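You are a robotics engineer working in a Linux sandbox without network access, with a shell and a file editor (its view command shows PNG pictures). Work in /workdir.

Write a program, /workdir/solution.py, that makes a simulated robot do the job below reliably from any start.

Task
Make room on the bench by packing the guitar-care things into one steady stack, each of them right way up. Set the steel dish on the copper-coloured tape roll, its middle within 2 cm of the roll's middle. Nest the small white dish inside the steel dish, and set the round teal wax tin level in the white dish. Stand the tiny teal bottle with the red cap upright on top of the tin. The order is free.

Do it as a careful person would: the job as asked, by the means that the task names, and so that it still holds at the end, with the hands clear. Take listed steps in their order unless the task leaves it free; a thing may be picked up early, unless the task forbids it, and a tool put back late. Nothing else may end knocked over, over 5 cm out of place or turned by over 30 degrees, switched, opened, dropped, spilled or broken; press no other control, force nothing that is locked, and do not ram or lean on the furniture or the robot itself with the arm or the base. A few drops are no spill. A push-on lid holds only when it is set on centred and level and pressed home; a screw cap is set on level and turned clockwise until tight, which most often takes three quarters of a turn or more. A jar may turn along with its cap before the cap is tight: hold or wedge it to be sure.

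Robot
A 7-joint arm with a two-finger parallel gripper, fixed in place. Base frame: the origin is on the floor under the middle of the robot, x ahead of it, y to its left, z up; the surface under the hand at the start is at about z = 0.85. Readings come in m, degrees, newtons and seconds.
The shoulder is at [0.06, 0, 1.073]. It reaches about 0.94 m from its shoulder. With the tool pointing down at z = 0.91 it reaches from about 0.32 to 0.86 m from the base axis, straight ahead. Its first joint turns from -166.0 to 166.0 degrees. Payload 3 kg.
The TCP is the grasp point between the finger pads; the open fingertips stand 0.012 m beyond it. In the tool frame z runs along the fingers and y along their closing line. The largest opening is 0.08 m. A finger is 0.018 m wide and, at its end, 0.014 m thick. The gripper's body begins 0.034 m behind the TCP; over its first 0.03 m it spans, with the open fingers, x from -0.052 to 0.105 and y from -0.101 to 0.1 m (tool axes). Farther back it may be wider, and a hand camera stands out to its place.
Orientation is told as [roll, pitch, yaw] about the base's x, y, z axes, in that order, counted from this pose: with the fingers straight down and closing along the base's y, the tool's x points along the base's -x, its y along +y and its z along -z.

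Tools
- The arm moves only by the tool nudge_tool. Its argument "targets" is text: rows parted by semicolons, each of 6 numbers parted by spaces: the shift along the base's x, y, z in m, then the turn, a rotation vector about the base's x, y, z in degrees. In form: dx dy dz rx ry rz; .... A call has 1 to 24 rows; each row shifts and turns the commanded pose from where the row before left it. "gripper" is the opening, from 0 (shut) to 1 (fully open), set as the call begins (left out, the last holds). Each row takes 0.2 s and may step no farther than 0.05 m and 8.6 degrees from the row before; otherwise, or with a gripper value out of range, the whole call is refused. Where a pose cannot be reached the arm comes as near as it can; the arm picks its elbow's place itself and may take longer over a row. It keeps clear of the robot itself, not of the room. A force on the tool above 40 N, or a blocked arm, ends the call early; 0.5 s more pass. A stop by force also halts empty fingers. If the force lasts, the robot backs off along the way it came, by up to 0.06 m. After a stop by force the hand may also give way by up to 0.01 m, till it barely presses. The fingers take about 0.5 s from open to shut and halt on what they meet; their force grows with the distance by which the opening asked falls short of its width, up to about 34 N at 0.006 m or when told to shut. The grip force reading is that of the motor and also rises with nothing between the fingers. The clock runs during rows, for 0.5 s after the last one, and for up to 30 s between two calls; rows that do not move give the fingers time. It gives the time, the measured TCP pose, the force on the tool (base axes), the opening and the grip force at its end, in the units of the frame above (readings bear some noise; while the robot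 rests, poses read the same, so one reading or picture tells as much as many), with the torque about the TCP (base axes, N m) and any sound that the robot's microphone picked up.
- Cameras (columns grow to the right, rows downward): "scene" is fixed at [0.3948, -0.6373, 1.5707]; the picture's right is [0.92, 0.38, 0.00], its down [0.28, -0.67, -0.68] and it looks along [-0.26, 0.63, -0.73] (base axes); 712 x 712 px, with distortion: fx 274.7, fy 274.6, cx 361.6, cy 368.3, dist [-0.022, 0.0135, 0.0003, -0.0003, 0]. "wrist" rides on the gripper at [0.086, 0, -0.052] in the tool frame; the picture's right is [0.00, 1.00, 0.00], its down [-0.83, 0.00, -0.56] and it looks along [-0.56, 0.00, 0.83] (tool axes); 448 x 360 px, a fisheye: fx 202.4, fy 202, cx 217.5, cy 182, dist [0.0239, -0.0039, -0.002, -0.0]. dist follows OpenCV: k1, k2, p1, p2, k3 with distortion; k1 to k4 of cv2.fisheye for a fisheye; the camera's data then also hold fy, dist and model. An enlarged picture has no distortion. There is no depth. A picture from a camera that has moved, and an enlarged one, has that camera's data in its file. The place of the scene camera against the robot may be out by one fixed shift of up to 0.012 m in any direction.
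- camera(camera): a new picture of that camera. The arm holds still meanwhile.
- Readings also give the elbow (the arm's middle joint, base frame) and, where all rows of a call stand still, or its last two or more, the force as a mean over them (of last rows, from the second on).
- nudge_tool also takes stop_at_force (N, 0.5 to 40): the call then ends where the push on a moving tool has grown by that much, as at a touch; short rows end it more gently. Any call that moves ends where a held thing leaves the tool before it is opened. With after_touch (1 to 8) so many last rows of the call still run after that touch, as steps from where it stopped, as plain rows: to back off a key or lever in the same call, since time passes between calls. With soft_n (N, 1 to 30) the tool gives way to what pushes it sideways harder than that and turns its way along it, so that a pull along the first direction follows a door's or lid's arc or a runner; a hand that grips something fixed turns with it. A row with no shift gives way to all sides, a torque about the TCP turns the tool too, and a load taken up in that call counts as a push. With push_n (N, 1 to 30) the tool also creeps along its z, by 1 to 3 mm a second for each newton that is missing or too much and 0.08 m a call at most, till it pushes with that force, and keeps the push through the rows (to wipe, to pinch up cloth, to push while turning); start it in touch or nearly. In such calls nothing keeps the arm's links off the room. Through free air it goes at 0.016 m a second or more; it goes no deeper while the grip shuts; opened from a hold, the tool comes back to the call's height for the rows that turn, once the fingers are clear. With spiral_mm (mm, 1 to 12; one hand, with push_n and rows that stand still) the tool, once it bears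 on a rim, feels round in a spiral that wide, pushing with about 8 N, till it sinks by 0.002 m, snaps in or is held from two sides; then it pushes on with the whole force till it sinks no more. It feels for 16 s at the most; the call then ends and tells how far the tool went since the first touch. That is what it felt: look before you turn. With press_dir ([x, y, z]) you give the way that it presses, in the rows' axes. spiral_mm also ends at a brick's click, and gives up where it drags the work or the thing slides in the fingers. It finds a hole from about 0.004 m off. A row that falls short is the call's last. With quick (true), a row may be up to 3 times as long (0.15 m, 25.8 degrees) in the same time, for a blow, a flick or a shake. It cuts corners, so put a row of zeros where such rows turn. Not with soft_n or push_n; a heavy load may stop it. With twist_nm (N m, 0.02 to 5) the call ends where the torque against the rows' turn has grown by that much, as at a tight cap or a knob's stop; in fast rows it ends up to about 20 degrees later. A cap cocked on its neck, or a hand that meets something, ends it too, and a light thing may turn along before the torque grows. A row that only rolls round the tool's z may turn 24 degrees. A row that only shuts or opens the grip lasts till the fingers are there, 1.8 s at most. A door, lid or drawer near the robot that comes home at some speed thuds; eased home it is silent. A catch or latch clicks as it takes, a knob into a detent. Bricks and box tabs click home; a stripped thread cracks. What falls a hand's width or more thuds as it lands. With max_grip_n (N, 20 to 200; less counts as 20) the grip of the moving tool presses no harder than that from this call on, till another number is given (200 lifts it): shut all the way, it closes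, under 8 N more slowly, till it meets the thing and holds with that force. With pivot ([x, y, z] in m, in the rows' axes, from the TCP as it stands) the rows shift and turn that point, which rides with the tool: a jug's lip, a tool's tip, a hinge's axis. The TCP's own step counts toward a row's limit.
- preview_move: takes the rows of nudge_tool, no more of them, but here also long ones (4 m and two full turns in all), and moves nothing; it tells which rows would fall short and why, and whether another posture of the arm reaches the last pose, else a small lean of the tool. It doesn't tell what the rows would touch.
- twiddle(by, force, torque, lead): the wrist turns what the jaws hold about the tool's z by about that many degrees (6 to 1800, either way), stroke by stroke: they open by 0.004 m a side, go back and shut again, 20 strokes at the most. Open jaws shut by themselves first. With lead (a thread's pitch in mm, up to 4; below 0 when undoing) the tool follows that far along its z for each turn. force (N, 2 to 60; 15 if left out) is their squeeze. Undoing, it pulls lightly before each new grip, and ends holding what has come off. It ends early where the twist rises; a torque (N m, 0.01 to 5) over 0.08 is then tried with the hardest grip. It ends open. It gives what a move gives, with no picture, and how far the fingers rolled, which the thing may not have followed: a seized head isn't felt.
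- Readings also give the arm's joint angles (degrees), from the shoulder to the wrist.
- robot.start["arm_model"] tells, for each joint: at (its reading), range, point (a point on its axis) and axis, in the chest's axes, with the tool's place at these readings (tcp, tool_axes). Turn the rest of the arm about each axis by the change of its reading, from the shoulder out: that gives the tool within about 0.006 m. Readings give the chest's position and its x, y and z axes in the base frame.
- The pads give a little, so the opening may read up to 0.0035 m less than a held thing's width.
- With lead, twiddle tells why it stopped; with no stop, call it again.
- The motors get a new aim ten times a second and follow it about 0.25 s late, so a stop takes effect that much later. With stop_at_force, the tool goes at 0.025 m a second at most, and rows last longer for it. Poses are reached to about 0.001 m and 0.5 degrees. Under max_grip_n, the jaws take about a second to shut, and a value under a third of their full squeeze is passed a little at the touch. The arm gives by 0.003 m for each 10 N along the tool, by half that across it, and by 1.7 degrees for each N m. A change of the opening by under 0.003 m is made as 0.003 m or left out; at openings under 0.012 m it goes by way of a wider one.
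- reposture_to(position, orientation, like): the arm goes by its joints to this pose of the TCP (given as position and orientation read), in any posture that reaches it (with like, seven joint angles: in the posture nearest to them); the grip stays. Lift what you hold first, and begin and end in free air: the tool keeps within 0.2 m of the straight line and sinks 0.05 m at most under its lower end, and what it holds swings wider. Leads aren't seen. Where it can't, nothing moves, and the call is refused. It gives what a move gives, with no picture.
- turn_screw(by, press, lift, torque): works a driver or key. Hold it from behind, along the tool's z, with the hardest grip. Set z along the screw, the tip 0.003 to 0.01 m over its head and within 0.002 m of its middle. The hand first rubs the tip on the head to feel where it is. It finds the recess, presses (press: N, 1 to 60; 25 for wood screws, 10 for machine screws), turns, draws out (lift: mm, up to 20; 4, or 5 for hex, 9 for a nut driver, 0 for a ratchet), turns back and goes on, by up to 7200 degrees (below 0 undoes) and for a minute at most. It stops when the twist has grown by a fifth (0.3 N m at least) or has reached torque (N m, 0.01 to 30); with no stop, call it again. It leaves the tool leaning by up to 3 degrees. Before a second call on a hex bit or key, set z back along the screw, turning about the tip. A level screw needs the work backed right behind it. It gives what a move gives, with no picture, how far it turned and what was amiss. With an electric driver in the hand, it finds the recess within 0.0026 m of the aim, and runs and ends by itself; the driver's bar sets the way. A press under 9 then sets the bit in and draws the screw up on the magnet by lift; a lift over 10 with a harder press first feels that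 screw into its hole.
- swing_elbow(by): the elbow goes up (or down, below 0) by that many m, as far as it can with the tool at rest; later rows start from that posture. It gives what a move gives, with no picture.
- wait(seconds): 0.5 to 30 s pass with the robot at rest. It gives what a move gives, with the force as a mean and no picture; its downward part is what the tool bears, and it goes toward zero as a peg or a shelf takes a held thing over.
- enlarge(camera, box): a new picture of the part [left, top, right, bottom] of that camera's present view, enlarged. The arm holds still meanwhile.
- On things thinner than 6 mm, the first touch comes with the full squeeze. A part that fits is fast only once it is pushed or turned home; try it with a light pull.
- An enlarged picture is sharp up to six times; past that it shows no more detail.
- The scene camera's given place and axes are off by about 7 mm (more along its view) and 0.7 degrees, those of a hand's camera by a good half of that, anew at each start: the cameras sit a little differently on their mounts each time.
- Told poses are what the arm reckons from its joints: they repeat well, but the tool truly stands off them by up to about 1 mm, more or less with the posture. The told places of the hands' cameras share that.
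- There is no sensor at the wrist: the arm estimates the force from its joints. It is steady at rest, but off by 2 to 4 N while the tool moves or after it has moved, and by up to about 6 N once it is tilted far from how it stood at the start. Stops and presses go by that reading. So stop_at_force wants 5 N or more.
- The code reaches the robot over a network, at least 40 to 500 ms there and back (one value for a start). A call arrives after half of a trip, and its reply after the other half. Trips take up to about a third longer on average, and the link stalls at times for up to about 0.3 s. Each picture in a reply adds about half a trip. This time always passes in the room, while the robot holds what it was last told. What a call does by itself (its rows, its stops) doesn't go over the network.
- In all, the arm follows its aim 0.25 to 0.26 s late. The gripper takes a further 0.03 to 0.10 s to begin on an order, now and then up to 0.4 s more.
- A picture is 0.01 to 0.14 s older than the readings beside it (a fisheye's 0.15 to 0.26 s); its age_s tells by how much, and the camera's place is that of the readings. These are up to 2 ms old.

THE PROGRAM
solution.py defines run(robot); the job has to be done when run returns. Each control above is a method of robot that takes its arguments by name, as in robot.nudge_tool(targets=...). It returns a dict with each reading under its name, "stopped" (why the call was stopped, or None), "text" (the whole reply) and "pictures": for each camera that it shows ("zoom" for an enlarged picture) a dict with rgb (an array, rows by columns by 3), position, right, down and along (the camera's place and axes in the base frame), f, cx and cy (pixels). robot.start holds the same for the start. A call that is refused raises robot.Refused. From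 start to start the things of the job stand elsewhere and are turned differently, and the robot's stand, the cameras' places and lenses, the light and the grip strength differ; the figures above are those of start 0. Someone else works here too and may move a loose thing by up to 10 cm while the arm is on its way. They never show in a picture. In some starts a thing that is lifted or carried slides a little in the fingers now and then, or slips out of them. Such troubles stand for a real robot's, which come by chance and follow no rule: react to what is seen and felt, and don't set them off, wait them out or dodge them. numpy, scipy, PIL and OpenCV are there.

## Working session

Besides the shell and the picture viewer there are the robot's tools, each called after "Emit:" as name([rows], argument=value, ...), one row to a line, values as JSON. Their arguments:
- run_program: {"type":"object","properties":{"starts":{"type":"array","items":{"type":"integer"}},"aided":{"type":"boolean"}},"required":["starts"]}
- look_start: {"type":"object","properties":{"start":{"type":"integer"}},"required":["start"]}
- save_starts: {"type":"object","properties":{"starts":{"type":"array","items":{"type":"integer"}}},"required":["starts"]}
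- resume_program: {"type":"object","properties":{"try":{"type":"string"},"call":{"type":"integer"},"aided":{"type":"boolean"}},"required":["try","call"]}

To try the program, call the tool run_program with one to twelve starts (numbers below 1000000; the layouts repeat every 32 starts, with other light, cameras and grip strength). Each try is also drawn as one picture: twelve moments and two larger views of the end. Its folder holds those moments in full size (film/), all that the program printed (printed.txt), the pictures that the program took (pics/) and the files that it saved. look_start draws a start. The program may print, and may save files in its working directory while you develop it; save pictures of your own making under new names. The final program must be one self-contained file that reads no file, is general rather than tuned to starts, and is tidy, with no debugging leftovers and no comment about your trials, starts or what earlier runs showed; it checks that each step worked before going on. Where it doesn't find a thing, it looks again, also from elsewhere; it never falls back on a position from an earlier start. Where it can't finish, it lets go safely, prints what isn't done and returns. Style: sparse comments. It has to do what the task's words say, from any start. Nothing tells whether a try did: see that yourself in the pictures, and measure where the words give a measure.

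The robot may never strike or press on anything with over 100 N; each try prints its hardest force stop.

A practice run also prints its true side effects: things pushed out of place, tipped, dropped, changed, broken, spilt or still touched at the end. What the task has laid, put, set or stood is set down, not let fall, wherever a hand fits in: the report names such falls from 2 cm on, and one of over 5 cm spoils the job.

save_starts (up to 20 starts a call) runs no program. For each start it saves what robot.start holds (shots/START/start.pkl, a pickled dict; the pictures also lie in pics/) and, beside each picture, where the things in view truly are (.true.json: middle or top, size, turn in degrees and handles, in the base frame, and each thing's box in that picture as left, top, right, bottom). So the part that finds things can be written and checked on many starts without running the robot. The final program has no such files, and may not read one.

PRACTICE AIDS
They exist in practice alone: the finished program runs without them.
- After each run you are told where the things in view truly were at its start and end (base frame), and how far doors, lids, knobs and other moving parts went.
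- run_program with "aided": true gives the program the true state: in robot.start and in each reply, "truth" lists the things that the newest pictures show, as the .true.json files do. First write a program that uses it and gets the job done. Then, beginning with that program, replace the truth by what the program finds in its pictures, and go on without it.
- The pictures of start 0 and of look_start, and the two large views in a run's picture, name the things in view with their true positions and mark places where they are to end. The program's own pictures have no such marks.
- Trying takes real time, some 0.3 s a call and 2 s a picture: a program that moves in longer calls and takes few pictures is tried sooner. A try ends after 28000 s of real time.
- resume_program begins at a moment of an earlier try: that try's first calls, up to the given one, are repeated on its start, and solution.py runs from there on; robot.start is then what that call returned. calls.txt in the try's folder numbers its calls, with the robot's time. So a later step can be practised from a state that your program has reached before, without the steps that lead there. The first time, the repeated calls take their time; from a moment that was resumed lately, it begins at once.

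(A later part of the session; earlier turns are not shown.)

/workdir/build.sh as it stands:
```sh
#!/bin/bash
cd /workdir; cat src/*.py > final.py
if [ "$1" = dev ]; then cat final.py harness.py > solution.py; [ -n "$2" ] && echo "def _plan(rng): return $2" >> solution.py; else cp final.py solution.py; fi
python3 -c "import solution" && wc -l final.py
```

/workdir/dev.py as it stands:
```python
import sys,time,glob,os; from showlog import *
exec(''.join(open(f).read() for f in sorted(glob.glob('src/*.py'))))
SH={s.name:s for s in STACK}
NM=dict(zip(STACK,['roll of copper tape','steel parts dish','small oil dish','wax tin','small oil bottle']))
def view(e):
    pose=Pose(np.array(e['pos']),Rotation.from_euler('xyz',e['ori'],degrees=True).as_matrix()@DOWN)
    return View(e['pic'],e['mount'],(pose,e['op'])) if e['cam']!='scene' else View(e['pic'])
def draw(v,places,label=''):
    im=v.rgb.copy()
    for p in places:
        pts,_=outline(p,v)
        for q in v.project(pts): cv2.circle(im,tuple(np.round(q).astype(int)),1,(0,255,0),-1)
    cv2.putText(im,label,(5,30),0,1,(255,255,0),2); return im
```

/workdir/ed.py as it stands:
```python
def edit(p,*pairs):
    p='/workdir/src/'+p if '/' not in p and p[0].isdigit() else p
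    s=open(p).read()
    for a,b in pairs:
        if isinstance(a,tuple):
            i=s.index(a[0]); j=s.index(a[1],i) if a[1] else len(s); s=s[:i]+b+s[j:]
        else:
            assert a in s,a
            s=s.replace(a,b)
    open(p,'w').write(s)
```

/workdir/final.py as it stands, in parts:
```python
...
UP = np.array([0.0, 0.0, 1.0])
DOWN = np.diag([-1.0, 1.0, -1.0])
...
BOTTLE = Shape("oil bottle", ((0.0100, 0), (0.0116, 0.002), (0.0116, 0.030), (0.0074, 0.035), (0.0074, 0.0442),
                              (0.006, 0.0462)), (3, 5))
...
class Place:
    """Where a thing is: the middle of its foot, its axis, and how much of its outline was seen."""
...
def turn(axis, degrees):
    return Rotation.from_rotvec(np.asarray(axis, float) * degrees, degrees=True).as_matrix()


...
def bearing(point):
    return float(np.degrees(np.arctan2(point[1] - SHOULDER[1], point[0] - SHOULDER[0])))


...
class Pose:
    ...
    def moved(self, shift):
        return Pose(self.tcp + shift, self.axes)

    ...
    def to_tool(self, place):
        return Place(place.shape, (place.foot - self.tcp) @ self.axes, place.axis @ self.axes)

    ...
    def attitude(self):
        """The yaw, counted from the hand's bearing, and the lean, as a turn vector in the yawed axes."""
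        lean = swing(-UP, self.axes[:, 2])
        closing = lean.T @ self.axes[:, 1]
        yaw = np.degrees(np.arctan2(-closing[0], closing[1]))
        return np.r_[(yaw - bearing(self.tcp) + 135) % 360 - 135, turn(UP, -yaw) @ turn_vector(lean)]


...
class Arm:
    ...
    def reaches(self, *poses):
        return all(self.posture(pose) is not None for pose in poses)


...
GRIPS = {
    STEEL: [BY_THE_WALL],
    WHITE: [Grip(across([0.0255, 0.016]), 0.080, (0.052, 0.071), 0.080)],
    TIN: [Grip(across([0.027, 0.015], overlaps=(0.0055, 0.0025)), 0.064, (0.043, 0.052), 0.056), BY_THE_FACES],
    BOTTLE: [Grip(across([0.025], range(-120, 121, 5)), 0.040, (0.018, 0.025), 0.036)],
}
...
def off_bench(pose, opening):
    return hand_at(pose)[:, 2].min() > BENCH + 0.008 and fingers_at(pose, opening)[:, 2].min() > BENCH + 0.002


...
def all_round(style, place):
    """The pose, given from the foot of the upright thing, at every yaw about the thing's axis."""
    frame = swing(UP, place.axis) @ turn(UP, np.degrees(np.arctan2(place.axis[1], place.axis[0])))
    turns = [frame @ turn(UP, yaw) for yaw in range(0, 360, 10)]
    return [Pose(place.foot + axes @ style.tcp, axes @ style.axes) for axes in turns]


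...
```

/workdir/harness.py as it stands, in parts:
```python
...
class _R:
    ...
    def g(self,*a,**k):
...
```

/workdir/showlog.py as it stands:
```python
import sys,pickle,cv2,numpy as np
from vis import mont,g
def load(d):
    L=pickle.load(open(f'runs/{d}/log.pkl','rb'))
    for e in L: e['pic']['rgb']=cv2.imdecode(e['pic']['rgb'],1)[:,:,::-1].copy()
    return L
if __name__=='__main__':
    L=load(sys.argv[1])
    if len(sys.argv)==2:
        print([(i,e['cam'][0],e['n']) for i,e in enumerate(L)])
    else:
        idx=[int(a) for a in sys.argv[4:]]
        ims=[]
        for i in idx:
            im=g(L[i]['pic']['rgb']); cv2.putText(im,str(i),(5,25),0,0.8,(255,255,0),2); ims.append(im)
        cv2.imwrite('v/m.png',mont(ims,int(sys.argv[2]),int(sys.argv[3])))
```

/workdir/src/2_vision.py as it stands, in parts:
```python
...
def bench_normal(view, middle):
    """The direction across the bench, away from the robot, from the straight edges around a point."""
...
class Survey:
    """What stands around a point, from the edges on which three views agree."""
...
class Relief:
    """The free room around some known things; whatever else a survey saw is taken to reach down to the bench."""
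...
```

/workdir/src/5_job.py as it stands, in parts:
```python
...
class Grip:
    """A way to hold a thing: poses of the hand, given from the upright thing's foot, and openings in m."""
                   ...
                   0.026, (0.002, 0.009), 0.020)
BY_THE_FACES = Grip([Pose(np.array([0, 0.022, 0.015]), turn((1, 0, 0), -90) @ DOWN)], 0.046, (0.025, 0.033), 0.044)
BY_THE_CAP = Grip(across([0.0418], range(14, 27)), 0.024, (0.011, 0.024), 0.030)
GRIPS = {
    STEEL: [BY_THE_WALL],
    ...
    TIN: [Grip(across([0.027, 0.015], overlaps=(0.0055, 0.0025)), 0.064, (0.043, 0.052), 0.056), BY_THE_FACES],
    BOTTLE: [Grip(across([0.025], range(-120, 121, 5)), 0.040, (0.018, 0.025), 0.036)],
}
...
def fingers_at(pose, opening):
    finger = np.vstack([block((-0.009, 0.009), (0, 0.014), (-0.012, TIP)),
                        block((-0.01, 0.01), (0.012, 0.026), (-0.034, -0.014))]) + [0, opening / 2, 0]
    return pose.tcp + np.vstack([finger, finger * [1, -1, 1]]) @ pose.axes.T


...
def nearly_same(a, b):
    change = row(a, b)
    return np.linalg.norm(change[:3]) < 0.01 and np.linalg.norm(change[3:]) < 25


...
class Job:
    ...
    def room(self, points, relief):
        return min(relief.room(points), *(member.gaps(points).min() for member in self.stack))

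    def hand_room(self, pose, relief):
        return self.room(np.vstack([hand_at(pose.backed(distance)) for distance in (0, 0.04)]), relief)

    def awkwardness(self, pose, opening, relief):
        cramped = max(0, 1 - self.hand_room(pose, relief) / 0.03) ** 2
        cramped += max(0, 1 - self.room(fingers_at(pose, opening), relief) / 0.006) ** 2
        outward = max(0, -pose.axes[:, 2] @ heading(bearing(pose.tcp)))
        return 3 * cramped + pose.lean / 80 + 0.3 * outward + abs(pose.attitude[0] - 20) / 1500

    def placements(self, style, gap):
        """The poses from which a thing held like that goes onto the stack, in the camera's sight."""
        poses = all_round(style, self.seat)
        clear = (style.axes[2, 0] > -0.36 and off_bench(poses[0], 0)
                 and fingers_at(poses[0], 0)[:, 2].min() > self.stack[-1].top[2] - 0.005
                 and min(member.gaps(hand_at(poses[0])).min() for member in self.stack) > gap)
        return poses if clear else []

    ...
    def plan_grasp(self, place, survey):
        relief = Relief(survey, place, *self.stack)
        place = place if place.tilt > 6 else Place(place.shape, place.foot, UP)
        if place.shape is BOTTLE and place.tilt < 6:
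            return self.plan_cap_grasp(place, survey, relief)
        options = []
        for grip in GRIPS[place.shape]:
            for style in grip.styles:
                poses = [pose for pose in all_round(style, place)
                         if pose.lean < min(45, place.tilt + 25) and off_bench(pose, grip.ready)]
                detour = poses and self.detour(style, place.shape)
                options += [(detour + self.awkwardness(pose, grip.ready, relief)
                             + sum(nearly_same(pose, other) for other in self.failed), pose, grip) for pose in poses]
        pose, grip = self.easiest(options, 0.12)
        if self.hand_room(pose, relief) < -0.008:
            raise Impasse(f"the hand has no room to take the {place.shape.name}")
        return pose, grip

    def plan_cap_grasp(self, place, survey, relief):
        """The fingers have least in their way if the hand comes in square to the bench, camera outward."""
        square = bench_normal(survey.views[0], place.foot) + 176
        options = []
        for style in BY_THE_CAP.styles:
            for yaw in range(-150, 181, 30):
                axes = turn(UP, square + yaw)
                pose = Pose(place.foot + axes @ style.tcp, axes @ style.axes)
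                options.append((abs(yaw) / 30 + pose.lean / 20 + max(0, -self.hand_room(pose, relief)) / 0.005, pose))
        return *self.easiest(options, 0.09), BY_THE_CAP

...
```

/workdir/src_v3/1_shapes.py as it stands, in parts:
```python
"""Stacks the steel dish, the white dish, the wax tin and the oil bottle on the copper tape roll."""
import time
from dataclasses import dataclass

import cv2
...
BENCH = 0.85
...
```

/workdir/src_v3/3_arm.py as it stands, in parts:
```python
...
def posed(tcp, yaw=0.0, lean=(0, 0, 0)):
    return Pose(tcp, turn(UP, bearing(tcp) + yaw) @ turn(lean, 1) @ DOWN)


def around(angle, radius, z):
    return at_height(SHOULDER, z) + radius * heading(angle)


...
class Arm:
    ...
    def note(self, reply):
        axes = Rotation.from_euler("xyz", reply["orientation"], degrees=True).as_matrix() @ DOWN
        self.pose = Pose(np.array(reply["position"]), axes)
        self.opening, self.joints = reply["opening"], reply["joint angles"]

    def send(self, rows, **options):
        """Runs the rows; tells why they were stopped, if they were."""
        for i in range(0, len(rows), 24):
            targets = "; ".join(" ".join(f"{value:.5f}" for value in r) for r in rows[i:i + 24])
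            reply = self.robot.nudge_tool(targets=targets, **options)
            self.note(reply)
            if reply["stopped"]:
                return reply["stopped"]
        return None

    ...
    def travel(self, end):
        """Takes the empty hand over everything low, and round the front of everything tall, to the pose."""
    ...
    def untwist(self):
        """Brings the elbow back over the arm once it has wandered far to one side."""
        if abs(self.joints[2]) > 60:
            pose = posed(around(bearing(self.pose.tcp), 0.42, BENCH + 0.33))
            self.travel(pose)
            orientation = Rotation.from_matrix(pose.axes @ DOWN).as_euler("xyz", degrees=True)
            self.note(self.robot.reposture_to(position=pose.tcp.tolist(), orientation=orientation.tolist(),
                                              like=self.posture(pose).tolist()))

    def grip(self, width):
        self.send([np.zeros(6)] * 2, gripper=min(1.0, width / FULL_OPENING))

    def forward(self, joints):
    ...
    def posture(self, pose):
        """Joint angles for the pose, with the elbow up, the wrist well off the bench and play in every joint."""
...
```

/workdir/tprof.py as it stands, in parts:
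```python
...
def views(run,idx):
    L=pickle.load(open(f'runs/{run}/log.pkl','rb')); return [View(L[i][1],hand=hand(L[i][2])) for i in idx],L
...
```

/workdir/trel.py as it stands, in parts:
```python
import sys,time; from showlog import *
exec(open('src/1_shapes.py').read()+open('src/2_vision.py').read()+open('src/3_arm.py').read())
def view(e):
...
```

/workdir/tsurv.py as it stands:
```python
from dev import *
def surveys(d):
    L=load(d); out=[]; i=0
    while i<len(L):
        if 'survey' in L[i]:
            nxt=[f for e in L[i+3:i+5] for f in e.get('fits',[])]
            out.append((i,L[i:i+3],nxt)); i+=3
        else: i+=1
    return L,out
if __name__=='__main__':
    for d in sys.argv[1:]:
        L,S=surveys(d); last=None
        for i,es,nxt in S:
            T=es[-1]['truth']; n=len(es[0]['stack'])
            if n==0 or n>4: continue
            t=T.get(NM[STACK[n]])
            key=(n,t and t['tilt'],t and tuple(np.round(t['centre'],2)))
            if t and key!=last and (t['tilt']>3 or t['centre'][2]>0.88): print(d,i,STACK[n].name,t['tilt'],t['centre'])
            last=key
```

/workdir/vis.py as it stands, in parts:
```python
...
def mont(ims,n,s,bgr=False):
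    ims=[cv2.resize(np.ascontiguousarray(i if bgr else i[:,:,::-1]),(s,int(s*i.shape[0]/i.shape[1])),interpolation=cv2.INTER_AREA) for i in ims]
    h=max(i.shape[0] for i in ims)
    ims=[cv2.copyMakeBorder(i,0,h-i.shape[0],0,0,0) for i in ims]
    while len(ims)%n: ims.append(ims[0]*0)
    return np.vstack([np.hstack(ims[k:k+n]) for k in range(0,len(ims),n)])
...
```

```bash
cd /workdir && python3 - <<'E'
from showlog import *
ims=[]
for d,idx in (('021_start75',(49,54)),('021_start72',(49,52)),('021_start74',(51,54))):
    L=load(d)
    for i in idx:
        im=g(L[i]['pic']['rgb']); cv2.putText(im,d[-2:]+':%d'%i,(5,25),0,0.8,(255,255,0),2); ims.append(im)
cv2.imwrite('v/m.png',mont(ims[::2]+ims[1::2],3,450))
E
ls runs/021_start75/film | head -20
```

```text
00_0s.png
01_35s.png
02_73s.png
03_107s.png
04_153s.png
05_218s.png
06_376s.png
07_525s.png
08_744s.png
09_881s.png
10_1035s.png
11_1156s.png
```

View /workdir/v/m.png

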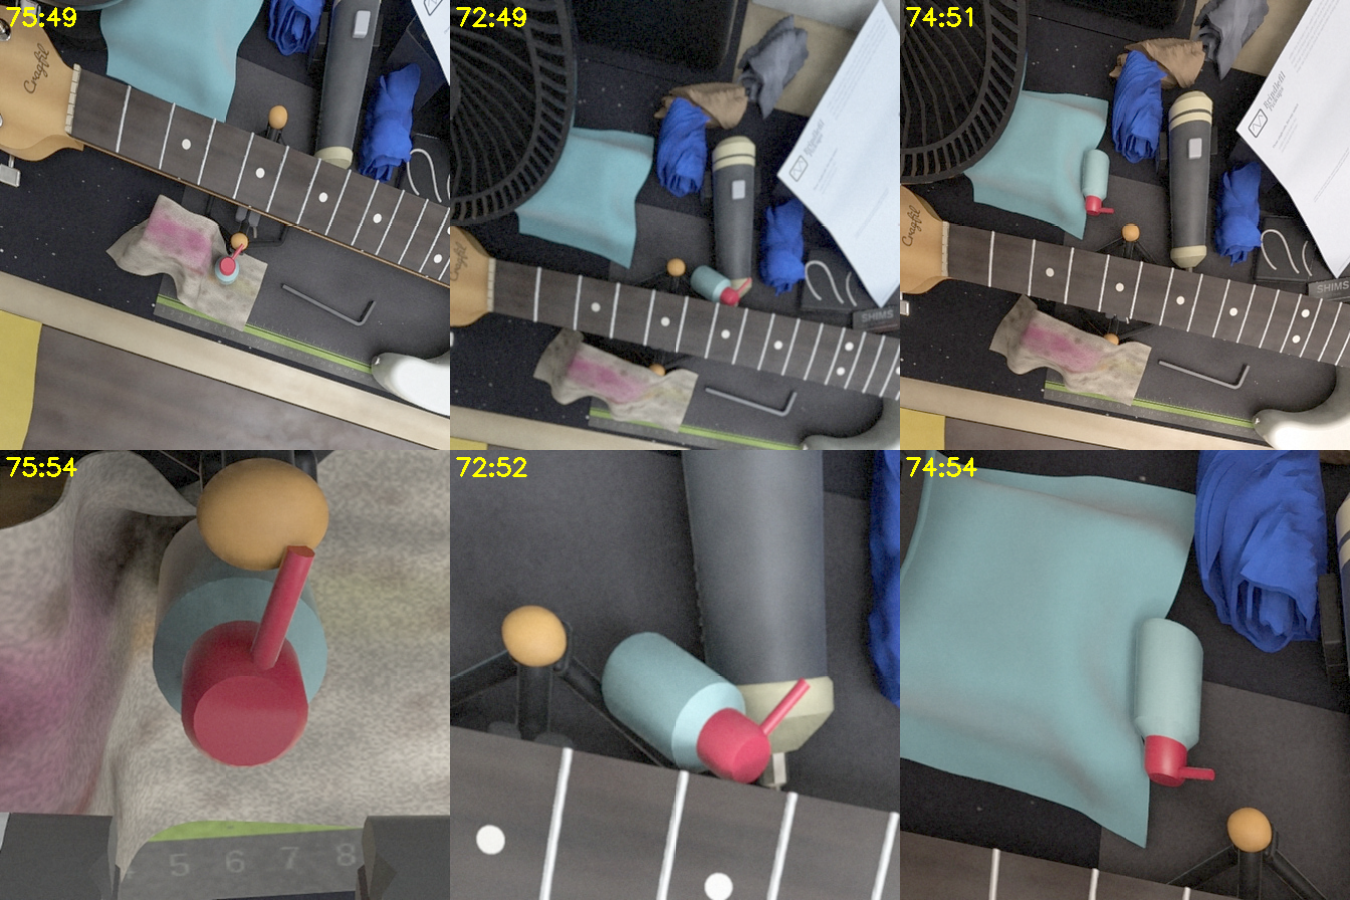

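```bash
cd /workdir && python3 - <<'E'
from ed import edit
edit('5_job.py',
('''BY_THE_FACES = Grip([Pose(np.array([0, 0.022, 0.015]), turn((1, 0, 0), -90) @ DOWN)], 0.046, (0.025, 0.033), 0.044)
''','''BY_THE_FACES = Grip([Pose(np.array([0, 0.022, 0.015]), turn((1, 0, 0), -90) @ DOWN)], 0.046, (0.025, 0.033), 0.044)
BY_THE_ENDS = Grip([Pose(np.array([0, 0.008, 0.023]), turn((1, 0, 0), -90) @ DOWN)], 0.060, (0.040, 0.048), 0.058)
'''),
('''0.040, (0.018, 0.025), 0.036)],''','''0.040, (0.018, 0.025), 0.036), BY_THE_ENDS],'''),
('''                options += [(detour + self.awkwardness(pose, grip.ready, relief)
                             + sum(nearly_same(pose, other) for other in self.failed), pose, grip) for pose in poses]
''','''                options += [(detour + self.awkwardness(pose, grip.ready, relief) + self.mistrust(pose), pose, grip)
                            for pose in poses]
'''),
('''    def placements(self''','''    def mistrust(self, pose):
        return 2 * sum(nearly_same(pose, other) for other in self.failed)

    def placements(self'''),
('''                options.append((abs(yaw) / 30 + pose.lean / 20 + max(0, -self.hand_room(pose, relief)) / 0.005, pose))
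''','''                rooms = self.hand_room(pose, relief), self.room(fingers_at(pose, BY_THE_CAP.ready), relief)
                cramped = -np.minimum(rooms, 0).sum() / 0.005
                options.append((abs(yaw) / 30 + pose.lean / 20 + cramped + self.mistrust(pose), pose))
'''))
E
cat > t8.py <<'E'
from tsurv import *
import pickle
class FR:
    def __init__(s): s.start=pickle.load(open('shots/0/start.pkl','rb'))
for d in sys.argv[1:]:
  L,S=surveys(d); n=0
  for i,es,nxt in S:
    if len(es[0]['stack'])!=4: continue
    fs=[f for e in L[i-1:i+5] for f in e.get('fits',[]) if f[0]=='oil bottle' and f[5]>0.5]
    n+=1
    if not fs or n>2: continue
    V=Survey([view(e) for e in es],es[0]['survey']); stack=[Place(SH[a],b,UP) for a,b in es[0]['stack']]
    J=Job(FR()); J.stack=stack; p=Place(BOTTLE,fs[-1][3],fs[-1][4]); R=Relief(V,p,*stack)
    try:
        pose,grip=J.plan_grasp(p,V); yaw=(pose.attitude[0]+bearing(pose.tcp)-bench_normal(V.views[0],p.foot)-176+180)%360-180
        print(d,i,'t%.0f'%p.tilt,'yaw %.0f'%yaw,pose.attitude.round(0),pose.to_tool(p).axis.round(2),'room %.0f %.0f'%(1000*J.hand_room(pose,R),1000*J.room(fingers_at(pose,grip.ready),R)))
    except Setback as e: print(d,i,e)
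E
python3 t8.py $(ls runs | grep -E '^(018|019)') 021_start72 021_start74 021_start75 021_start70 020_start69 | cut -c5-
```

```text
start76 78 t0 yaw 0 [161.  -0.  14.   0.] [ 0.25  0.   -0.97] room 3 3
start77 42 t0 yaw 0 [181.  -0.  14.   0.] [ 0.25  0.   -0.97] room 9 5
start78 42 t0 yaw 0 [156.  -0.  14.   0.] [ 0.25 -0.   -0.97] room 11 3
start79 49 t0 yaw 0 [175.  -0.  23.   0.] [ 0.4  -0.   -0.92] room 4 6
start80 49 t0 yaw 0 [190.  -0.  14.   0.] [ 0.25  0.   -0.97] room 11 3
start81 49 t0 yaw 0 [183.  -0.  14.   0.] [ 0.25  0.   -0.97] room 11 3
start81 56 t89 yaw -5 [200.  -0. -19.   0.] [ 0.94 -0.   -0.34] room 10 25
start82 42 t1 yaw 0 [157.  -0.  14.   0.] [ 0.25 -0.   -0.97] room 11 7
start83 58 t0 yaw 0 [179.  -0.  14.   0.] [ 0.25  0.   -0.97] room 11 5
start84 42 t1 yaw 0 [167.  -0.  14.   0.] [ 0.25 -0.01 -0.97] room 13 3
start85 42 t0 yaw 0 [181.  -0.  14.   0.] [ 0.25 -0.   -0.97] room 11 4
start86 42 t0 yaw 0 [162.  -0.  14.   0.] [ 0.25 -0.   -0.97] room 12 6
start87 53 t0 yaw 0 [162.  -0.  14.   0.] [ 0.25 -0.   -0.97] room 12 4
start88 50 t0 yaw 0 [190.  -0.  14.   0.] [ 0.25  0.   -0.97] room 11 3
start89 42 t0 yaw 0 [165.  -0.  14.   0.] [ 0.25  0.   -0.97] room 12 6
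start90 58 t0 yaw 0 [159.  -0.  14.   0.] [ 0.25  0.   -0.97] room 11 4
start91 46 t0 yaw 0 [159.  -0.  14.   0.] [ 0.25 -0.   -0.97] room 12 6
start92 49 t0 yaw 0 [161.  -0.  14.   0.] [ 0.25  0.   -0.97] room 9 7
start93 45 t0 yaw 0 [162.  -0.  14.   0.] [ 0.25  0.   -0.97] room 9 5
start94 42 t1 yaw 0 [159.  -0.  14.   0.] [ 0.25  0.   -0.97] room 12 7
start95 42 t0 yaw 0 [159.  -0.  14.   0.] [ 0.24  0.   -0.97] room 12 4
start96 46 t0 yaw 0 [164.  -0.  14.   0.] [ 0.25 -0.   -0.97] room 9 6
start97 49 t0 yaw 0 [163.  -0.  14.   0.] [ 0.25 -0.   -0.97] room 13 4
start98 42 t0 yaw 0 [177.  -0.  14.   0.] [ 0.25  0.   -0.97] room 12 3
start99 42 t0 yaw 0 [163.  -0.  14.   0.] [ 0.25  0.   -0.97] room 9 4
start72 42 t0 yaw 0 [164.  -0.  14.   0.] [ 0.25  0.   -0.97] room 12 4
start72 49 the hand has no room to take the oil bottle
start74 42 t0 yaw 0 [163.  -0.  14.   0.] [ 0.25 -0.   -0.97] room 9 6
start74 51 the hand has no room to take the oil bottle
start75 42 t0 yaw 0 [162.  -0.  14.   0.] [ 0.25  0.   -0.97] room 9 4
start75 49 t2 yaw -30 [128.  -0.  14.   0.] [ 0.25  0.02 -0.97] room 21 -12
start70 42 t0 yaw 0 [187.  -0.  14.   0.] [ 0.25 -0.   -0.97] room 15 -3
start70 51 t91 yaw 98 [-73.   1.  -0.   0.] [-0. -1. -0.] room -3 -30
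start69 42 t0 yaw 0 [186.  -0.  14.   0.] [ 0.25 -0.   -0.97] room 10 6
start69 49 t89 yaw -161 [ 30.  10. -21.   0.] [-0.94 -0.    0.34] room 11 7
```

```bash
cd /workdir && cat > t9.py <<'E'
from tsurv import *
import pickle
class FR:
    def __init__(s): s.start=pickle.load(open('shots/0/start.pkl','rb'))
ims=[]
for d,i0 in (('021_start72',49),('021_start74',51),('021_start70',51)):
  L,S=surveys(d)
  for i,es,nxt in S:
    if i!=i0: continue
    fs=[f for e in L[i-1:i+5] for f in e.get('fits',[]) if f[0]=='oil bottle' and f[5]>0.5]
    V=Survey([view(e) for e in es],es[0]['survey']); stack=[Place(SH[a],b,UP) for a,b in es[0]['stack']]
    J=Job(FR()); J.stack=stack; p=Place(BOTTLE,fs[-1][3],fs[-1][4]); R=Relief(V,p,*stack); print(d)
    for gi,grip in enumerate(GRIPS[BOTTLE]):
        O=[]
        for style in grip.styles:
            for pose in all_round(style,p):
                if pose.lean<45 and off_bench(pose,grip.ready): O.append((J.awkwardness(pose,grip.ready,R),pose))
        O=[o for o in sorted(O,key=lambda o:o[0])[:30] if J.arm.reaches(o[1],o[1].moved(0.12*UP))]
        for c,pose in O[:3]: print('  ',gi,'%.1f'%c,pose.attitude.round(0),'room %.0f %.0f'%(1000*J.hand_room(pose,R),1000*J.room(fingers_at(pose,grip.ready),R)))
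    tops=np.clip(-R.field[:,:,0]/0.08,0,1); im=cv2.applyColorMap((tops*255).astype(np.uint8),cv2.COLORMAP_TURBO)
    im=cv2.resize(im,None,fx=3,fy=3,interpolation=cv2.INTER_NEAREST)
    a,b=[((q-R.corner)/0.001).astype(int)[1::-1] for q in (p.foot,p.top)]; cv2.arrowedLine(im,tuple(a.tolist()),tuple(b.tolist()),(255,255,255),2); ims.append(im[::-1,::-1])
cv2.imwrite('v/m.png',np.hstack(ims))
E
python3 t9.py
```

```text
021_start72
   0 33.2 [ 35.  24. -10.   0.] room -12 -12
   0 33.2 [36. 24. -5.  0.] room -12 -12
   0 34.1 [ 33.  24. -14.   0.] room -15 -12
   1 156.2 [-29. -36. -17.   0.] room -21 -36
021_start74
   0 7.2 [-10.  10.  -4.   0.] room -15 4
   0 7.2 [170. -10.   4.   0.] room -15 4
   0 8.1 [-9. 10.  1.  0.] room -18 4
   1 31.5 [-99.  -1.  10.   0.] room -6 -12
   1 33.2 [-99.  -1.  20.   0.] room -12 -12
   1 39.2 [-99.  -1. -10.   0.] room -30 -12
021_start70
   0 128.1 [ 16.  10. -15.   0.] room 12 -33
   0 128.1 [ 15.  10. -20.   0.] room 12 -33
   0 128.1 [ 16.  10. -10.   0.] room 11 -33
   1 111.7 [-73.   1.  -0.   0.] room -3 -30
   1 112.7 [-73.   1.  20.   0.] room -6 -30
   1 116.2 [-73.   1.  30.   0.] room -18 -30
```

View /workdir/v/m.png

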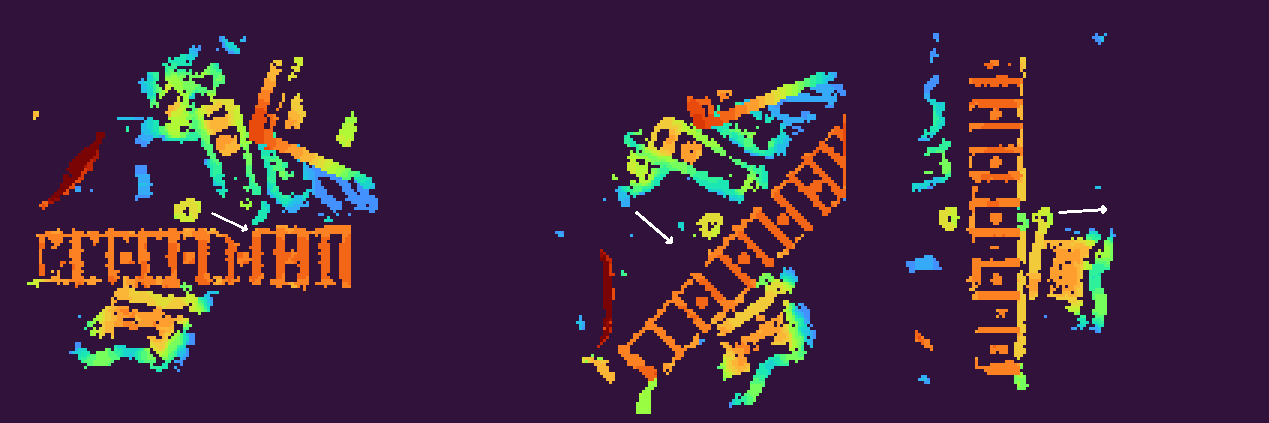

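```bash
cd /workdir && python3 - <<'E'
from ed import edit
edit('5_job.py',
(('BY_THE_ENDS = ','BY_THE_CAP = '),''),
(', BY_THE_ENDS]',']'),
('''                rooms = self.hand_room(pose, relief), self.room(fingers_at(pose, BY_THE_CAP.ready), relief)
                cramped = -np.minimum(rooms, 0).sum() / 0.005
''','''                cramped = max(0, -self.hand_room(pose, relief)) / 0.005
                if BOTTLE in self.handled:
                    cramped += max(0, -self.room(fingers_at(pose, BY_THE_CAP.ready), relief)) / 0.005
'''))
E
./build.sh dev "[(n,'near',rng.uniform(0.015,0.075)) for n in ('steel dish','white dish','wax tin','oil bottle')]"
```

```text
1264 final.py
```

Emit:
run_program(starts=[72,77,78,82], aided=true)

```text
start 72: the program ran to its end; ended at 758 s after 389 calls; force stops 0; side effects: none; picture: runs/022_start72/film.png
truly, at the start (base frame, m): steel parts dish middle [0.359, -0.123, 0.865], turned 56.0 degrees; roll of copper tape middle [0.505, -0.08, 0.862], turned -132.0 degrees; small oil dish middle [0.503, 0.178, 0.864], turned 95.0 degrees; wax tin middle [0.357, 0.158, 0.865], turned 60.0 degrees; small oil bottle middle [0.819, 0.142, 0.878], turned -90.0 degrees; truss rod wrench middle [0.686, 0.044, 0.858], turned -90.0 degrees; grey ruled work mat middle [0.735, -0.1, 0.854], turned -90.0 degrees
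truly, at the end (base frame, m): steel parts dish middle [0.505, -0.08, 0.88], turned 87.0 degrees; roll of copper tape middle [0.505, -0.08, 0.862], turned -132.0 degrees; small oil dish middle [0.507, -0.086, 0.893], turned 52.0 degrees; wax tin middle [0.507, -0.086, 0.9], turned -28.0 degrees; small oil bottle middle [0.507, -0.085, 0.938], turned -164.0 degrees; truss rod wrench middle [0.686, 0.044, 0.858], turned -90.0 degrees; grey ruled work mat middle [0.735, -0.1, 0.854], turned -90.0 degrees; electric guitar middle [0.752, -0.009, 0.885], turned -90.0 degrees; stained rag middle [0.678, 0.196, 0.88], its own corners [[0.661, 0.288, 0.854], [0.627, 0.116, 0.855], [0.7, 0.107, 0.857], [0.728, 0.256, 0.853]], 71% lying open; low e string end middle [0.689, -0.376, 0.905]; d string end middle [0.692, -0.378, 0.906]
truly, parts that move: felt polishing wheel turns from 0 (shut) to 360 (open) degrees: -0 at the start, -0 to -0 on the way, -0 at the end; low e tuning key turns from 0 (shut) to 360 (open) degrees: 0 at the start, 0 to 0 on the way, 0 at the end; a string tuning key turns from 0 (shut) to 360 (open) degrees: 0 at the start, 0 to 0 on the way, 0 at the end; d string tuning key turns from 0 (shut) to 360 (open) degrees: 0 at the start, 0 to 0 on the way, 0 at the end; fan rotor turns from 0 (shut) to 360 (open) degrees: -0 at the start, -0 to -0 on the way, -0 at the end; fan head turns from -20 (shut) to 20 (open) degrees: 0 at the start, 0 to 0 on the way, 0 at the end; rotary tool switch slides from 0 (shut) to 8 (open) mm: 0 at the start, 0 to 0 on the way, 0 at the end
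FORCED steel near 0.020; found steel t0 z0.881 (0 0.880); the white dish is no longer where it was; FORCED white near 0.045; found white t1 z0.910 (0 0.909); FORCED wax t near 0.016; found wax t t90 z0.908 (90 0.907); the wax tin has to be taken another way; found wax t t91 z0.876 (90 0.874); the wax tin is no longer where it was; found wax t t90 z0.875 (90 0.874); the wax tin has to be taken another way; FORCED oil b near 0.058; found oil b t88 z0.862 (90 0.862); the oil bottle has to be taken another way; found oil b t88 z0.861 (90 0.862); The stack is complete.
cpu 190 [([0.505, -0.08, 0.862], 0), ([0.505, -0.08, 0.88], 0), ([0.507, -0.086, 0.893], 0), ([0.507, -0.086, 0.9], 1), ([0.507, -0.085, 0.938], 1)]

start 77: the program ran to its end; ended at 592 s after 331 calls; force stops 0; side effects: none; picture: runs/022_start77/film.png
truly, at the start (base frame, m): steel parts dish middle [0.374, 0.304, 0.865], turned -173.0 degrees; roll of copper tape middle [0.632, 0.383, 0.862], turned -12.0 degrees; small oil dish middle [0.091, 0.37, 0.864], turned 64.0 degrees; wax tin middle [0.224, 0.42, 0.865], turned -60.0 degrees; small oil bottle middle [0.158, 0.769, 0.878], turned 0.0 degrees
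truly, at the end (base frame, m): steel parts dish middle [0.639, 0.385, 0.88], turned 106.0 degrees; roll of copper tape middle [0.639, 0.385, 0.862], turned -12.0 degrees; small oil dish middle [0.639, 0.385, 0.893], turned -4.0 degrees; wax tin middle [0.639, 0.385, 0.9], turned 89.0 degrees; small oil bottle middle [0.64, 0.386, 0.938], turned 133.0 degrees
truly, parts that move: pickup selector lever turns from -30 (shut) to 30 (open) degrees: 0 at the start, 0 to 0 on the way, 0 at the end; level knob turns from 0 (shut) to 300 (open) degrees: 0 at the start, 0 to 0 on the way, 0 at the end; treble knob turns from 0 (shut) to 300 (open) degrees: 0 at the start, 0 to 0 on the way, 0 at the end; bass knob turns from 0 (shut) to 300 (open) degrees: 0 at the start, 0 to 0 on the way, 0 at the end; low e tuning key turns from 0 (shut) to 360 (open) degrees: 0 at the start, 0 to 0 on the way, 0 at the end; a string tuning key turns from 0 (shut) to 360 (open) degrees: 0 at the start, 0 to 0 on the way, 0 at the end; felt polishing wheel turns from 0 (shut) to 360 (open) degrees: -0 at the start, -0 to -0 on the way, -0 at the end; rotary tool switch slides from 0 (shut) to 8 (open) mm: 0 at the start, 0 to 0 on the way, 0 at the end
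FORCED steel near 0.064; found steel t15 z0.872 (15 0.872); FORCED white near 0.046; found white t1 z0.910 (0 0.909); FORCED wax t near 0.062; found wax t t180 z0.863 (180 0.865); the wax tin has to be taken another way; found wax t t91 z0.875 (90 0.874); the wax tin has to be taken another way; FORCED oil b near 0.039; found oil b t91 z0.862 (90 0.862); The stack is complete.
cpu 152 [([0.639, 0.385, 0.862], 0), ([0.639, 0.385, 0.88], 0), ([0.639, 0.385, 0.893], 0), ([0.639, 0.385, 0.9], 0), ([0.64, 0.386, 0.938], 0)]

start 78: the program ran to its end; ended at 720 s after 430 calls; force stops 0; side effects: none; picture: runs/022_start78/film.png
truly, at the start (base frame, m): steel parts dish middle [0.356, 0.291, 0.865], turned 141.0 degrees; roll of copper tape middle [0.53, 0.029, 0.862], turned 82.0 degrees; small oil dish middle [0.049, 0.475, 0.864], turned 128.0 degrees; wax tin middle [0.167, 0.52, 0.865], turned 70.0 degrees; small oil bottle middle [0.408, 0.68, 0.878], turned -45.0 degrees; grey ruled work mat middle [0.52, 0.449, 0.854], turned -45.0 degrees; truss rod wrench middle [0.384, 0.516, 0.858], turned -45.0 degrees; electric guitar middle [0.467, 0.525, 0.885], turned -45.0 degrees; shim packet middle [0.538, 0.515, 0.858], turned -25.0 degrees; bass knob middle [0.699, 0.449, 0.929], turned to 0.0 degrees (shut 0.0, open 300.0); loaded pickguard middle [0.751, 0.36, 1.034], turned -39.0 degrees; treble knob middle [0.726, 0.425, 0.941], turned to 0.0 degrees (shut 0.0, open 300.0); white wire offcut middle [0.504, 0.585, 0.865]; black key case middle [0.514, 0.579, 0.859], turned -37.0 degrees; neck rest middle [0.352, 0.638, 0.877], turned -45.0 degrees; stained rag middle [0.27, 0.618, 0.88], its own corners [[0.193, 0.671, 0.854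], [0.291, 0.525, 0.855], [0.349, 0.571, 0.857], [0.263, 0.696, 0.853]], 71% lying open
truly, at the end (base frame, m): steel parts dish middle [0.531, 0.029, 0.88], turned 73.0 degrees; roll of copper tape middle [0.53, 0.028, 0.862], turned 82.0 degrees; small oil dish middle [0.53, 0.028, 0.893], turned -168.0 degrees; wax tin middle [0.53, 0.028, 0.9], turned 3.0 degrees; small oil bottle middle [0.529, 0.028, 0.938], turned -43.0 degrees; white plug adapter middle [0.636, -0.071, 0.875], turned -45.0 degrees; cross screwdriver middle [0.786, -0.027, 0.865], turned -43.0 degrees
truly, parts that move: bass knob turns from 0 (shut) to 300 (open) degrees: 0 at the start, 0 to 0 on the way, 0 at the end; treble knob turns from 0 (shut) to 300 (open) degrees: 0 at the start, 0 to 0 on the way, 0 at the end; felt polishing wheel turns from 0 (shut) to 360 (open) degrees: -0 at the start, -0 to -0 on the way, -0 at the end; low e tuning key turns from 0 (shut) to 360 (open) degrees: 0 at the start, 0 to 0 on the way, 0 at the end; a string tuning key turns from 0 (shut) to 360 (open) degrees: 0 at the start, 0 to 0 on the way, 0 at the end; d string tuning key turns from 0 (shut) to 360 (open) degrees: 0 at the start, 0 to 0 on the way, 0 at the end; high e tuning key turns from 0 (shut) to 360 (open) degrees: -0 at the start, -0 to -0 on the way, -0 at the end; b string tuning key turns from 0 (shut) to 360 (open) degrees: -0 at the start, -0 to -0 on the way, -0 at the end
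FORCED steel near 0.061; found steel t37 z0.879 (38 0.879); FORCED white near 0.066; found white t35 z0.876 (34 0.876); the wax tin is no longer where it was; FORCED wax t near 0.015; found wax t t90 z0.907 (90 0.907); the wax tin has to be taken another way; found wax t t91 z0.875 (90 0.874); the wax tin has to be taken another way; FORCED oil b near 0.069; found oil b t89 z0.860 (90 0.862); the oil bottle has to be taken another way; found oil b t88 z0.861 (90 0.862); the oil bottle has to be taken another way; found oil b t89 z0.860 (90 0.862); The stack is complete.
cpu 166 [([0.53, 0.028, 0.862], 0), ([0.531, 0.029, 0.88], 0), ([0.53, 0.028, 0.893], 0), ([0.53, 0.028, 0.9], 1), ([0.529, 0.028, 0.938], 1)]

start 82: the program ran to its end; ended at 666 s after 345 calls; force stops 0; side effects: none; picture: runs/022_start82/film.png
truly, at the start (base frame, m): steel parts dish middle [0.297, 0.276, 0.865], turned 23.0 degrees; roll of copper tape middle [0.523, 0.012, 0.862], turned 12.0 degrees; small oil dish middle [0.08, 0.388, 0.864], turned 98.0 degrees; wax tin middle [0.14, 0.528, 0.865], turned 135.0 degrees; small oil bottle middle [0.408, 0.68, 0.878], turned -45.0 degrees; yellow duster middle [-0.09, 0.643, 0.851], its own corners [[-0.281, 0.645, 0.851], [-0.099, 0.459, 0.851], [0.091, 0.64, 0.851], [-0.09, 0.826, 0.851]], 100% lying open
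truly, at the end (base frame, m): steel parts dish middle [0.523, 0.012, 0.88], turned -28.0 degrees; roll of copper tape middle [0.523, 0.012, 0.862], turned 12.0 degrees; small oil dish middle [0.522, 0.012, 0.893], turned -7.0 degrees; wax tin middle [0.522, 0.012, 0.9], turned 62.0 degrees; small oil bottle middle [0.522, 0.012, 0.938], turned 7.0 degrees; white plug adapter middle [0.636, -0.071, 0.875], turned -45.0 degrees; low e string end middle [0.682, 0.221, 0.905]; a string end middle [0.684, 0.222, 0.905]; d string end middle [0.686, 0.223, 0.906]; g string end middle [0.694, 0.221, 0.907]; b string end middle [0.697, 0.221, 0.907]; cross screwdriver middle [0.786, -0.027, 0.865], turned -43.0 degrees
truly, parts that move: felt polishing wheel turns from 0 (shut) to 360 (open) degrees: -0 at the start, -0 to -0 on the way, -0 at the end; low e tuning key turns from 0 (shut) to 360 (open) degrees: 0 at the start, 0 to 0 on the way, 0 at the end; a string tuning key turns from 0 (shut) to 360 (open) degrees: 0 at the start, 0 to 0 on the way, 0 at the end; d string tuning key turns from 0 (shut) to 360 (open) degrees: 0 at the start, 0 to 0 on the way, 0 at the end; fan rotor turns from 0 (shut) to 360 (open) degrees: -0 at the start, -0 to -0 on the way, -0 at the end; fan head turns from -20 (shut) to 20 (open) degrees: 0 at the start, 0 to 0 on the way, 0 at the end; fan switch turns from 0 (shut) to 90 (open) degrees: 0 at the start, 0 to 0 on the way, 0 at the end; rotary tool switch slides from 0 (shut) to 8 (open) mm: 0 at the start, 0 to 0 on the way, 0 at the end
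FORCED steel near 0.019; found steel t1 z0.880 (0 0.880); FORCED white near 0.055; found white t1 z0.910 (0 0.909); FORCED wax t near 0.072; found wax t t180 z0.863 (180 0.865); the wax tin is no longer where it was; found wax t t177 z0.862 (180 0.865); the wax tin has to be taken another way; found wax t t90 z0.875 (90 0.874); the wax tin has to be taken another way; FORCED oil b near 0.028; found oil b t91 z0.861 (90 0.862); The stack is complete.
cpu 163 [([0.523, 0.012, 0.862], 0), ([0.523, 0.012, 0.88], 0), ([0.522, 0.012, 0.893], 0), ([0.522, 0.012, 0.9], 1), ([0.522, 0.012, 0.938], 1)]
```

```bash
cd /workdir && python3 - <<'E'
from ed import edit
edit('1_shapes.py',('import time\n','import time\nfrom contextlib import suppress\n'))
edit('3_arm.py',
(('        if abs(self.joints[2]) > 60:','    def grip('),'''        pose = posed(around(bearing(self.pose.tcp), 0.42, BENCH + 0.33))
        if abs(self.joints[2]) > 60 and self.reaches(pose):
            self.travel(pose)
            orientation = Rotation.from_matrix(pose.axes @ DOWN).as_euler("xyz", degrees=True)
            with suppress(self.robot.Refused):
                self.note(self.robot.reposture_to(position=pose.tcp.tolist(), orientation=orientation.tolist(),
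                                                  like=self.posture(pose).tolist()))

'''),
('''            reply = self.robot.nudge_tool(targets=targets, **options)
''','''            try:
                reply = self.robot.nudge_tool(targets=targets, **options)
            except self.robot.Refused as refusal:
                return f"refused: {refusal}"
'''))
E
./build.sh && awk 'length>120{print FILENAME":"FNR": "length}' solution.py; python3 -m pyflakes solution.py 2>&1 | head; python3 -m pycodestyle --max-line-length=120 solution.py 2>&1 | head; python3 - <<'E'
import ast,re,collections
s=open('/workdir/solution.py').read(); t=ast.parse(s)
names=[n.name for n in ast.walk(t) if isinstance(n,(ast.FunctionDef,ast.ClassDef))]+[x.id for n in t.body if isinstance(n,ast.Assign) for x in n.targets if isinstance(x,ast.Name)]+[n.attr for n in ast.walk(t) if isinstance(n,ast.Attribute) and isinstance(n.ctx,ast.Store)]+[a.asname or a.name for n in t.body if isinstance(n,(ast.Import,ast.ImportFrom)) for a in n.names]
print([n for n in set(names) if len(re.findall(r'\b'+n+r'\b',s))<2])
print(len(re.findall(r'\n\n\n\n',s)), [m.start() for m in re.finditer(r'[^\n]\n\n?(class|def) ',s) if '@' not in s[m.start()-30:m.start()+1]])
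E
grep -n '#' solution.py; grep -n 'print(' solution.py
```

```text
1269 final.py
python3.13: No module named pyflakes
python3.13: No module named pycodestyle
['run']
0 []
31:    seat: float = 0.0  # height of the next thing's foot over this one's
1163:        if shape is TIN:  # the fingertips would drag the dish by its rim as they open
1222:                    print(f"While setting a thing aside: {setback}")
1255:                print(f"Setback: {setback}")
1266:        print("The stack is complete.")
1269:        print(f"Not stacked: {missing}." if missing else "The stack could not be checked.")
```

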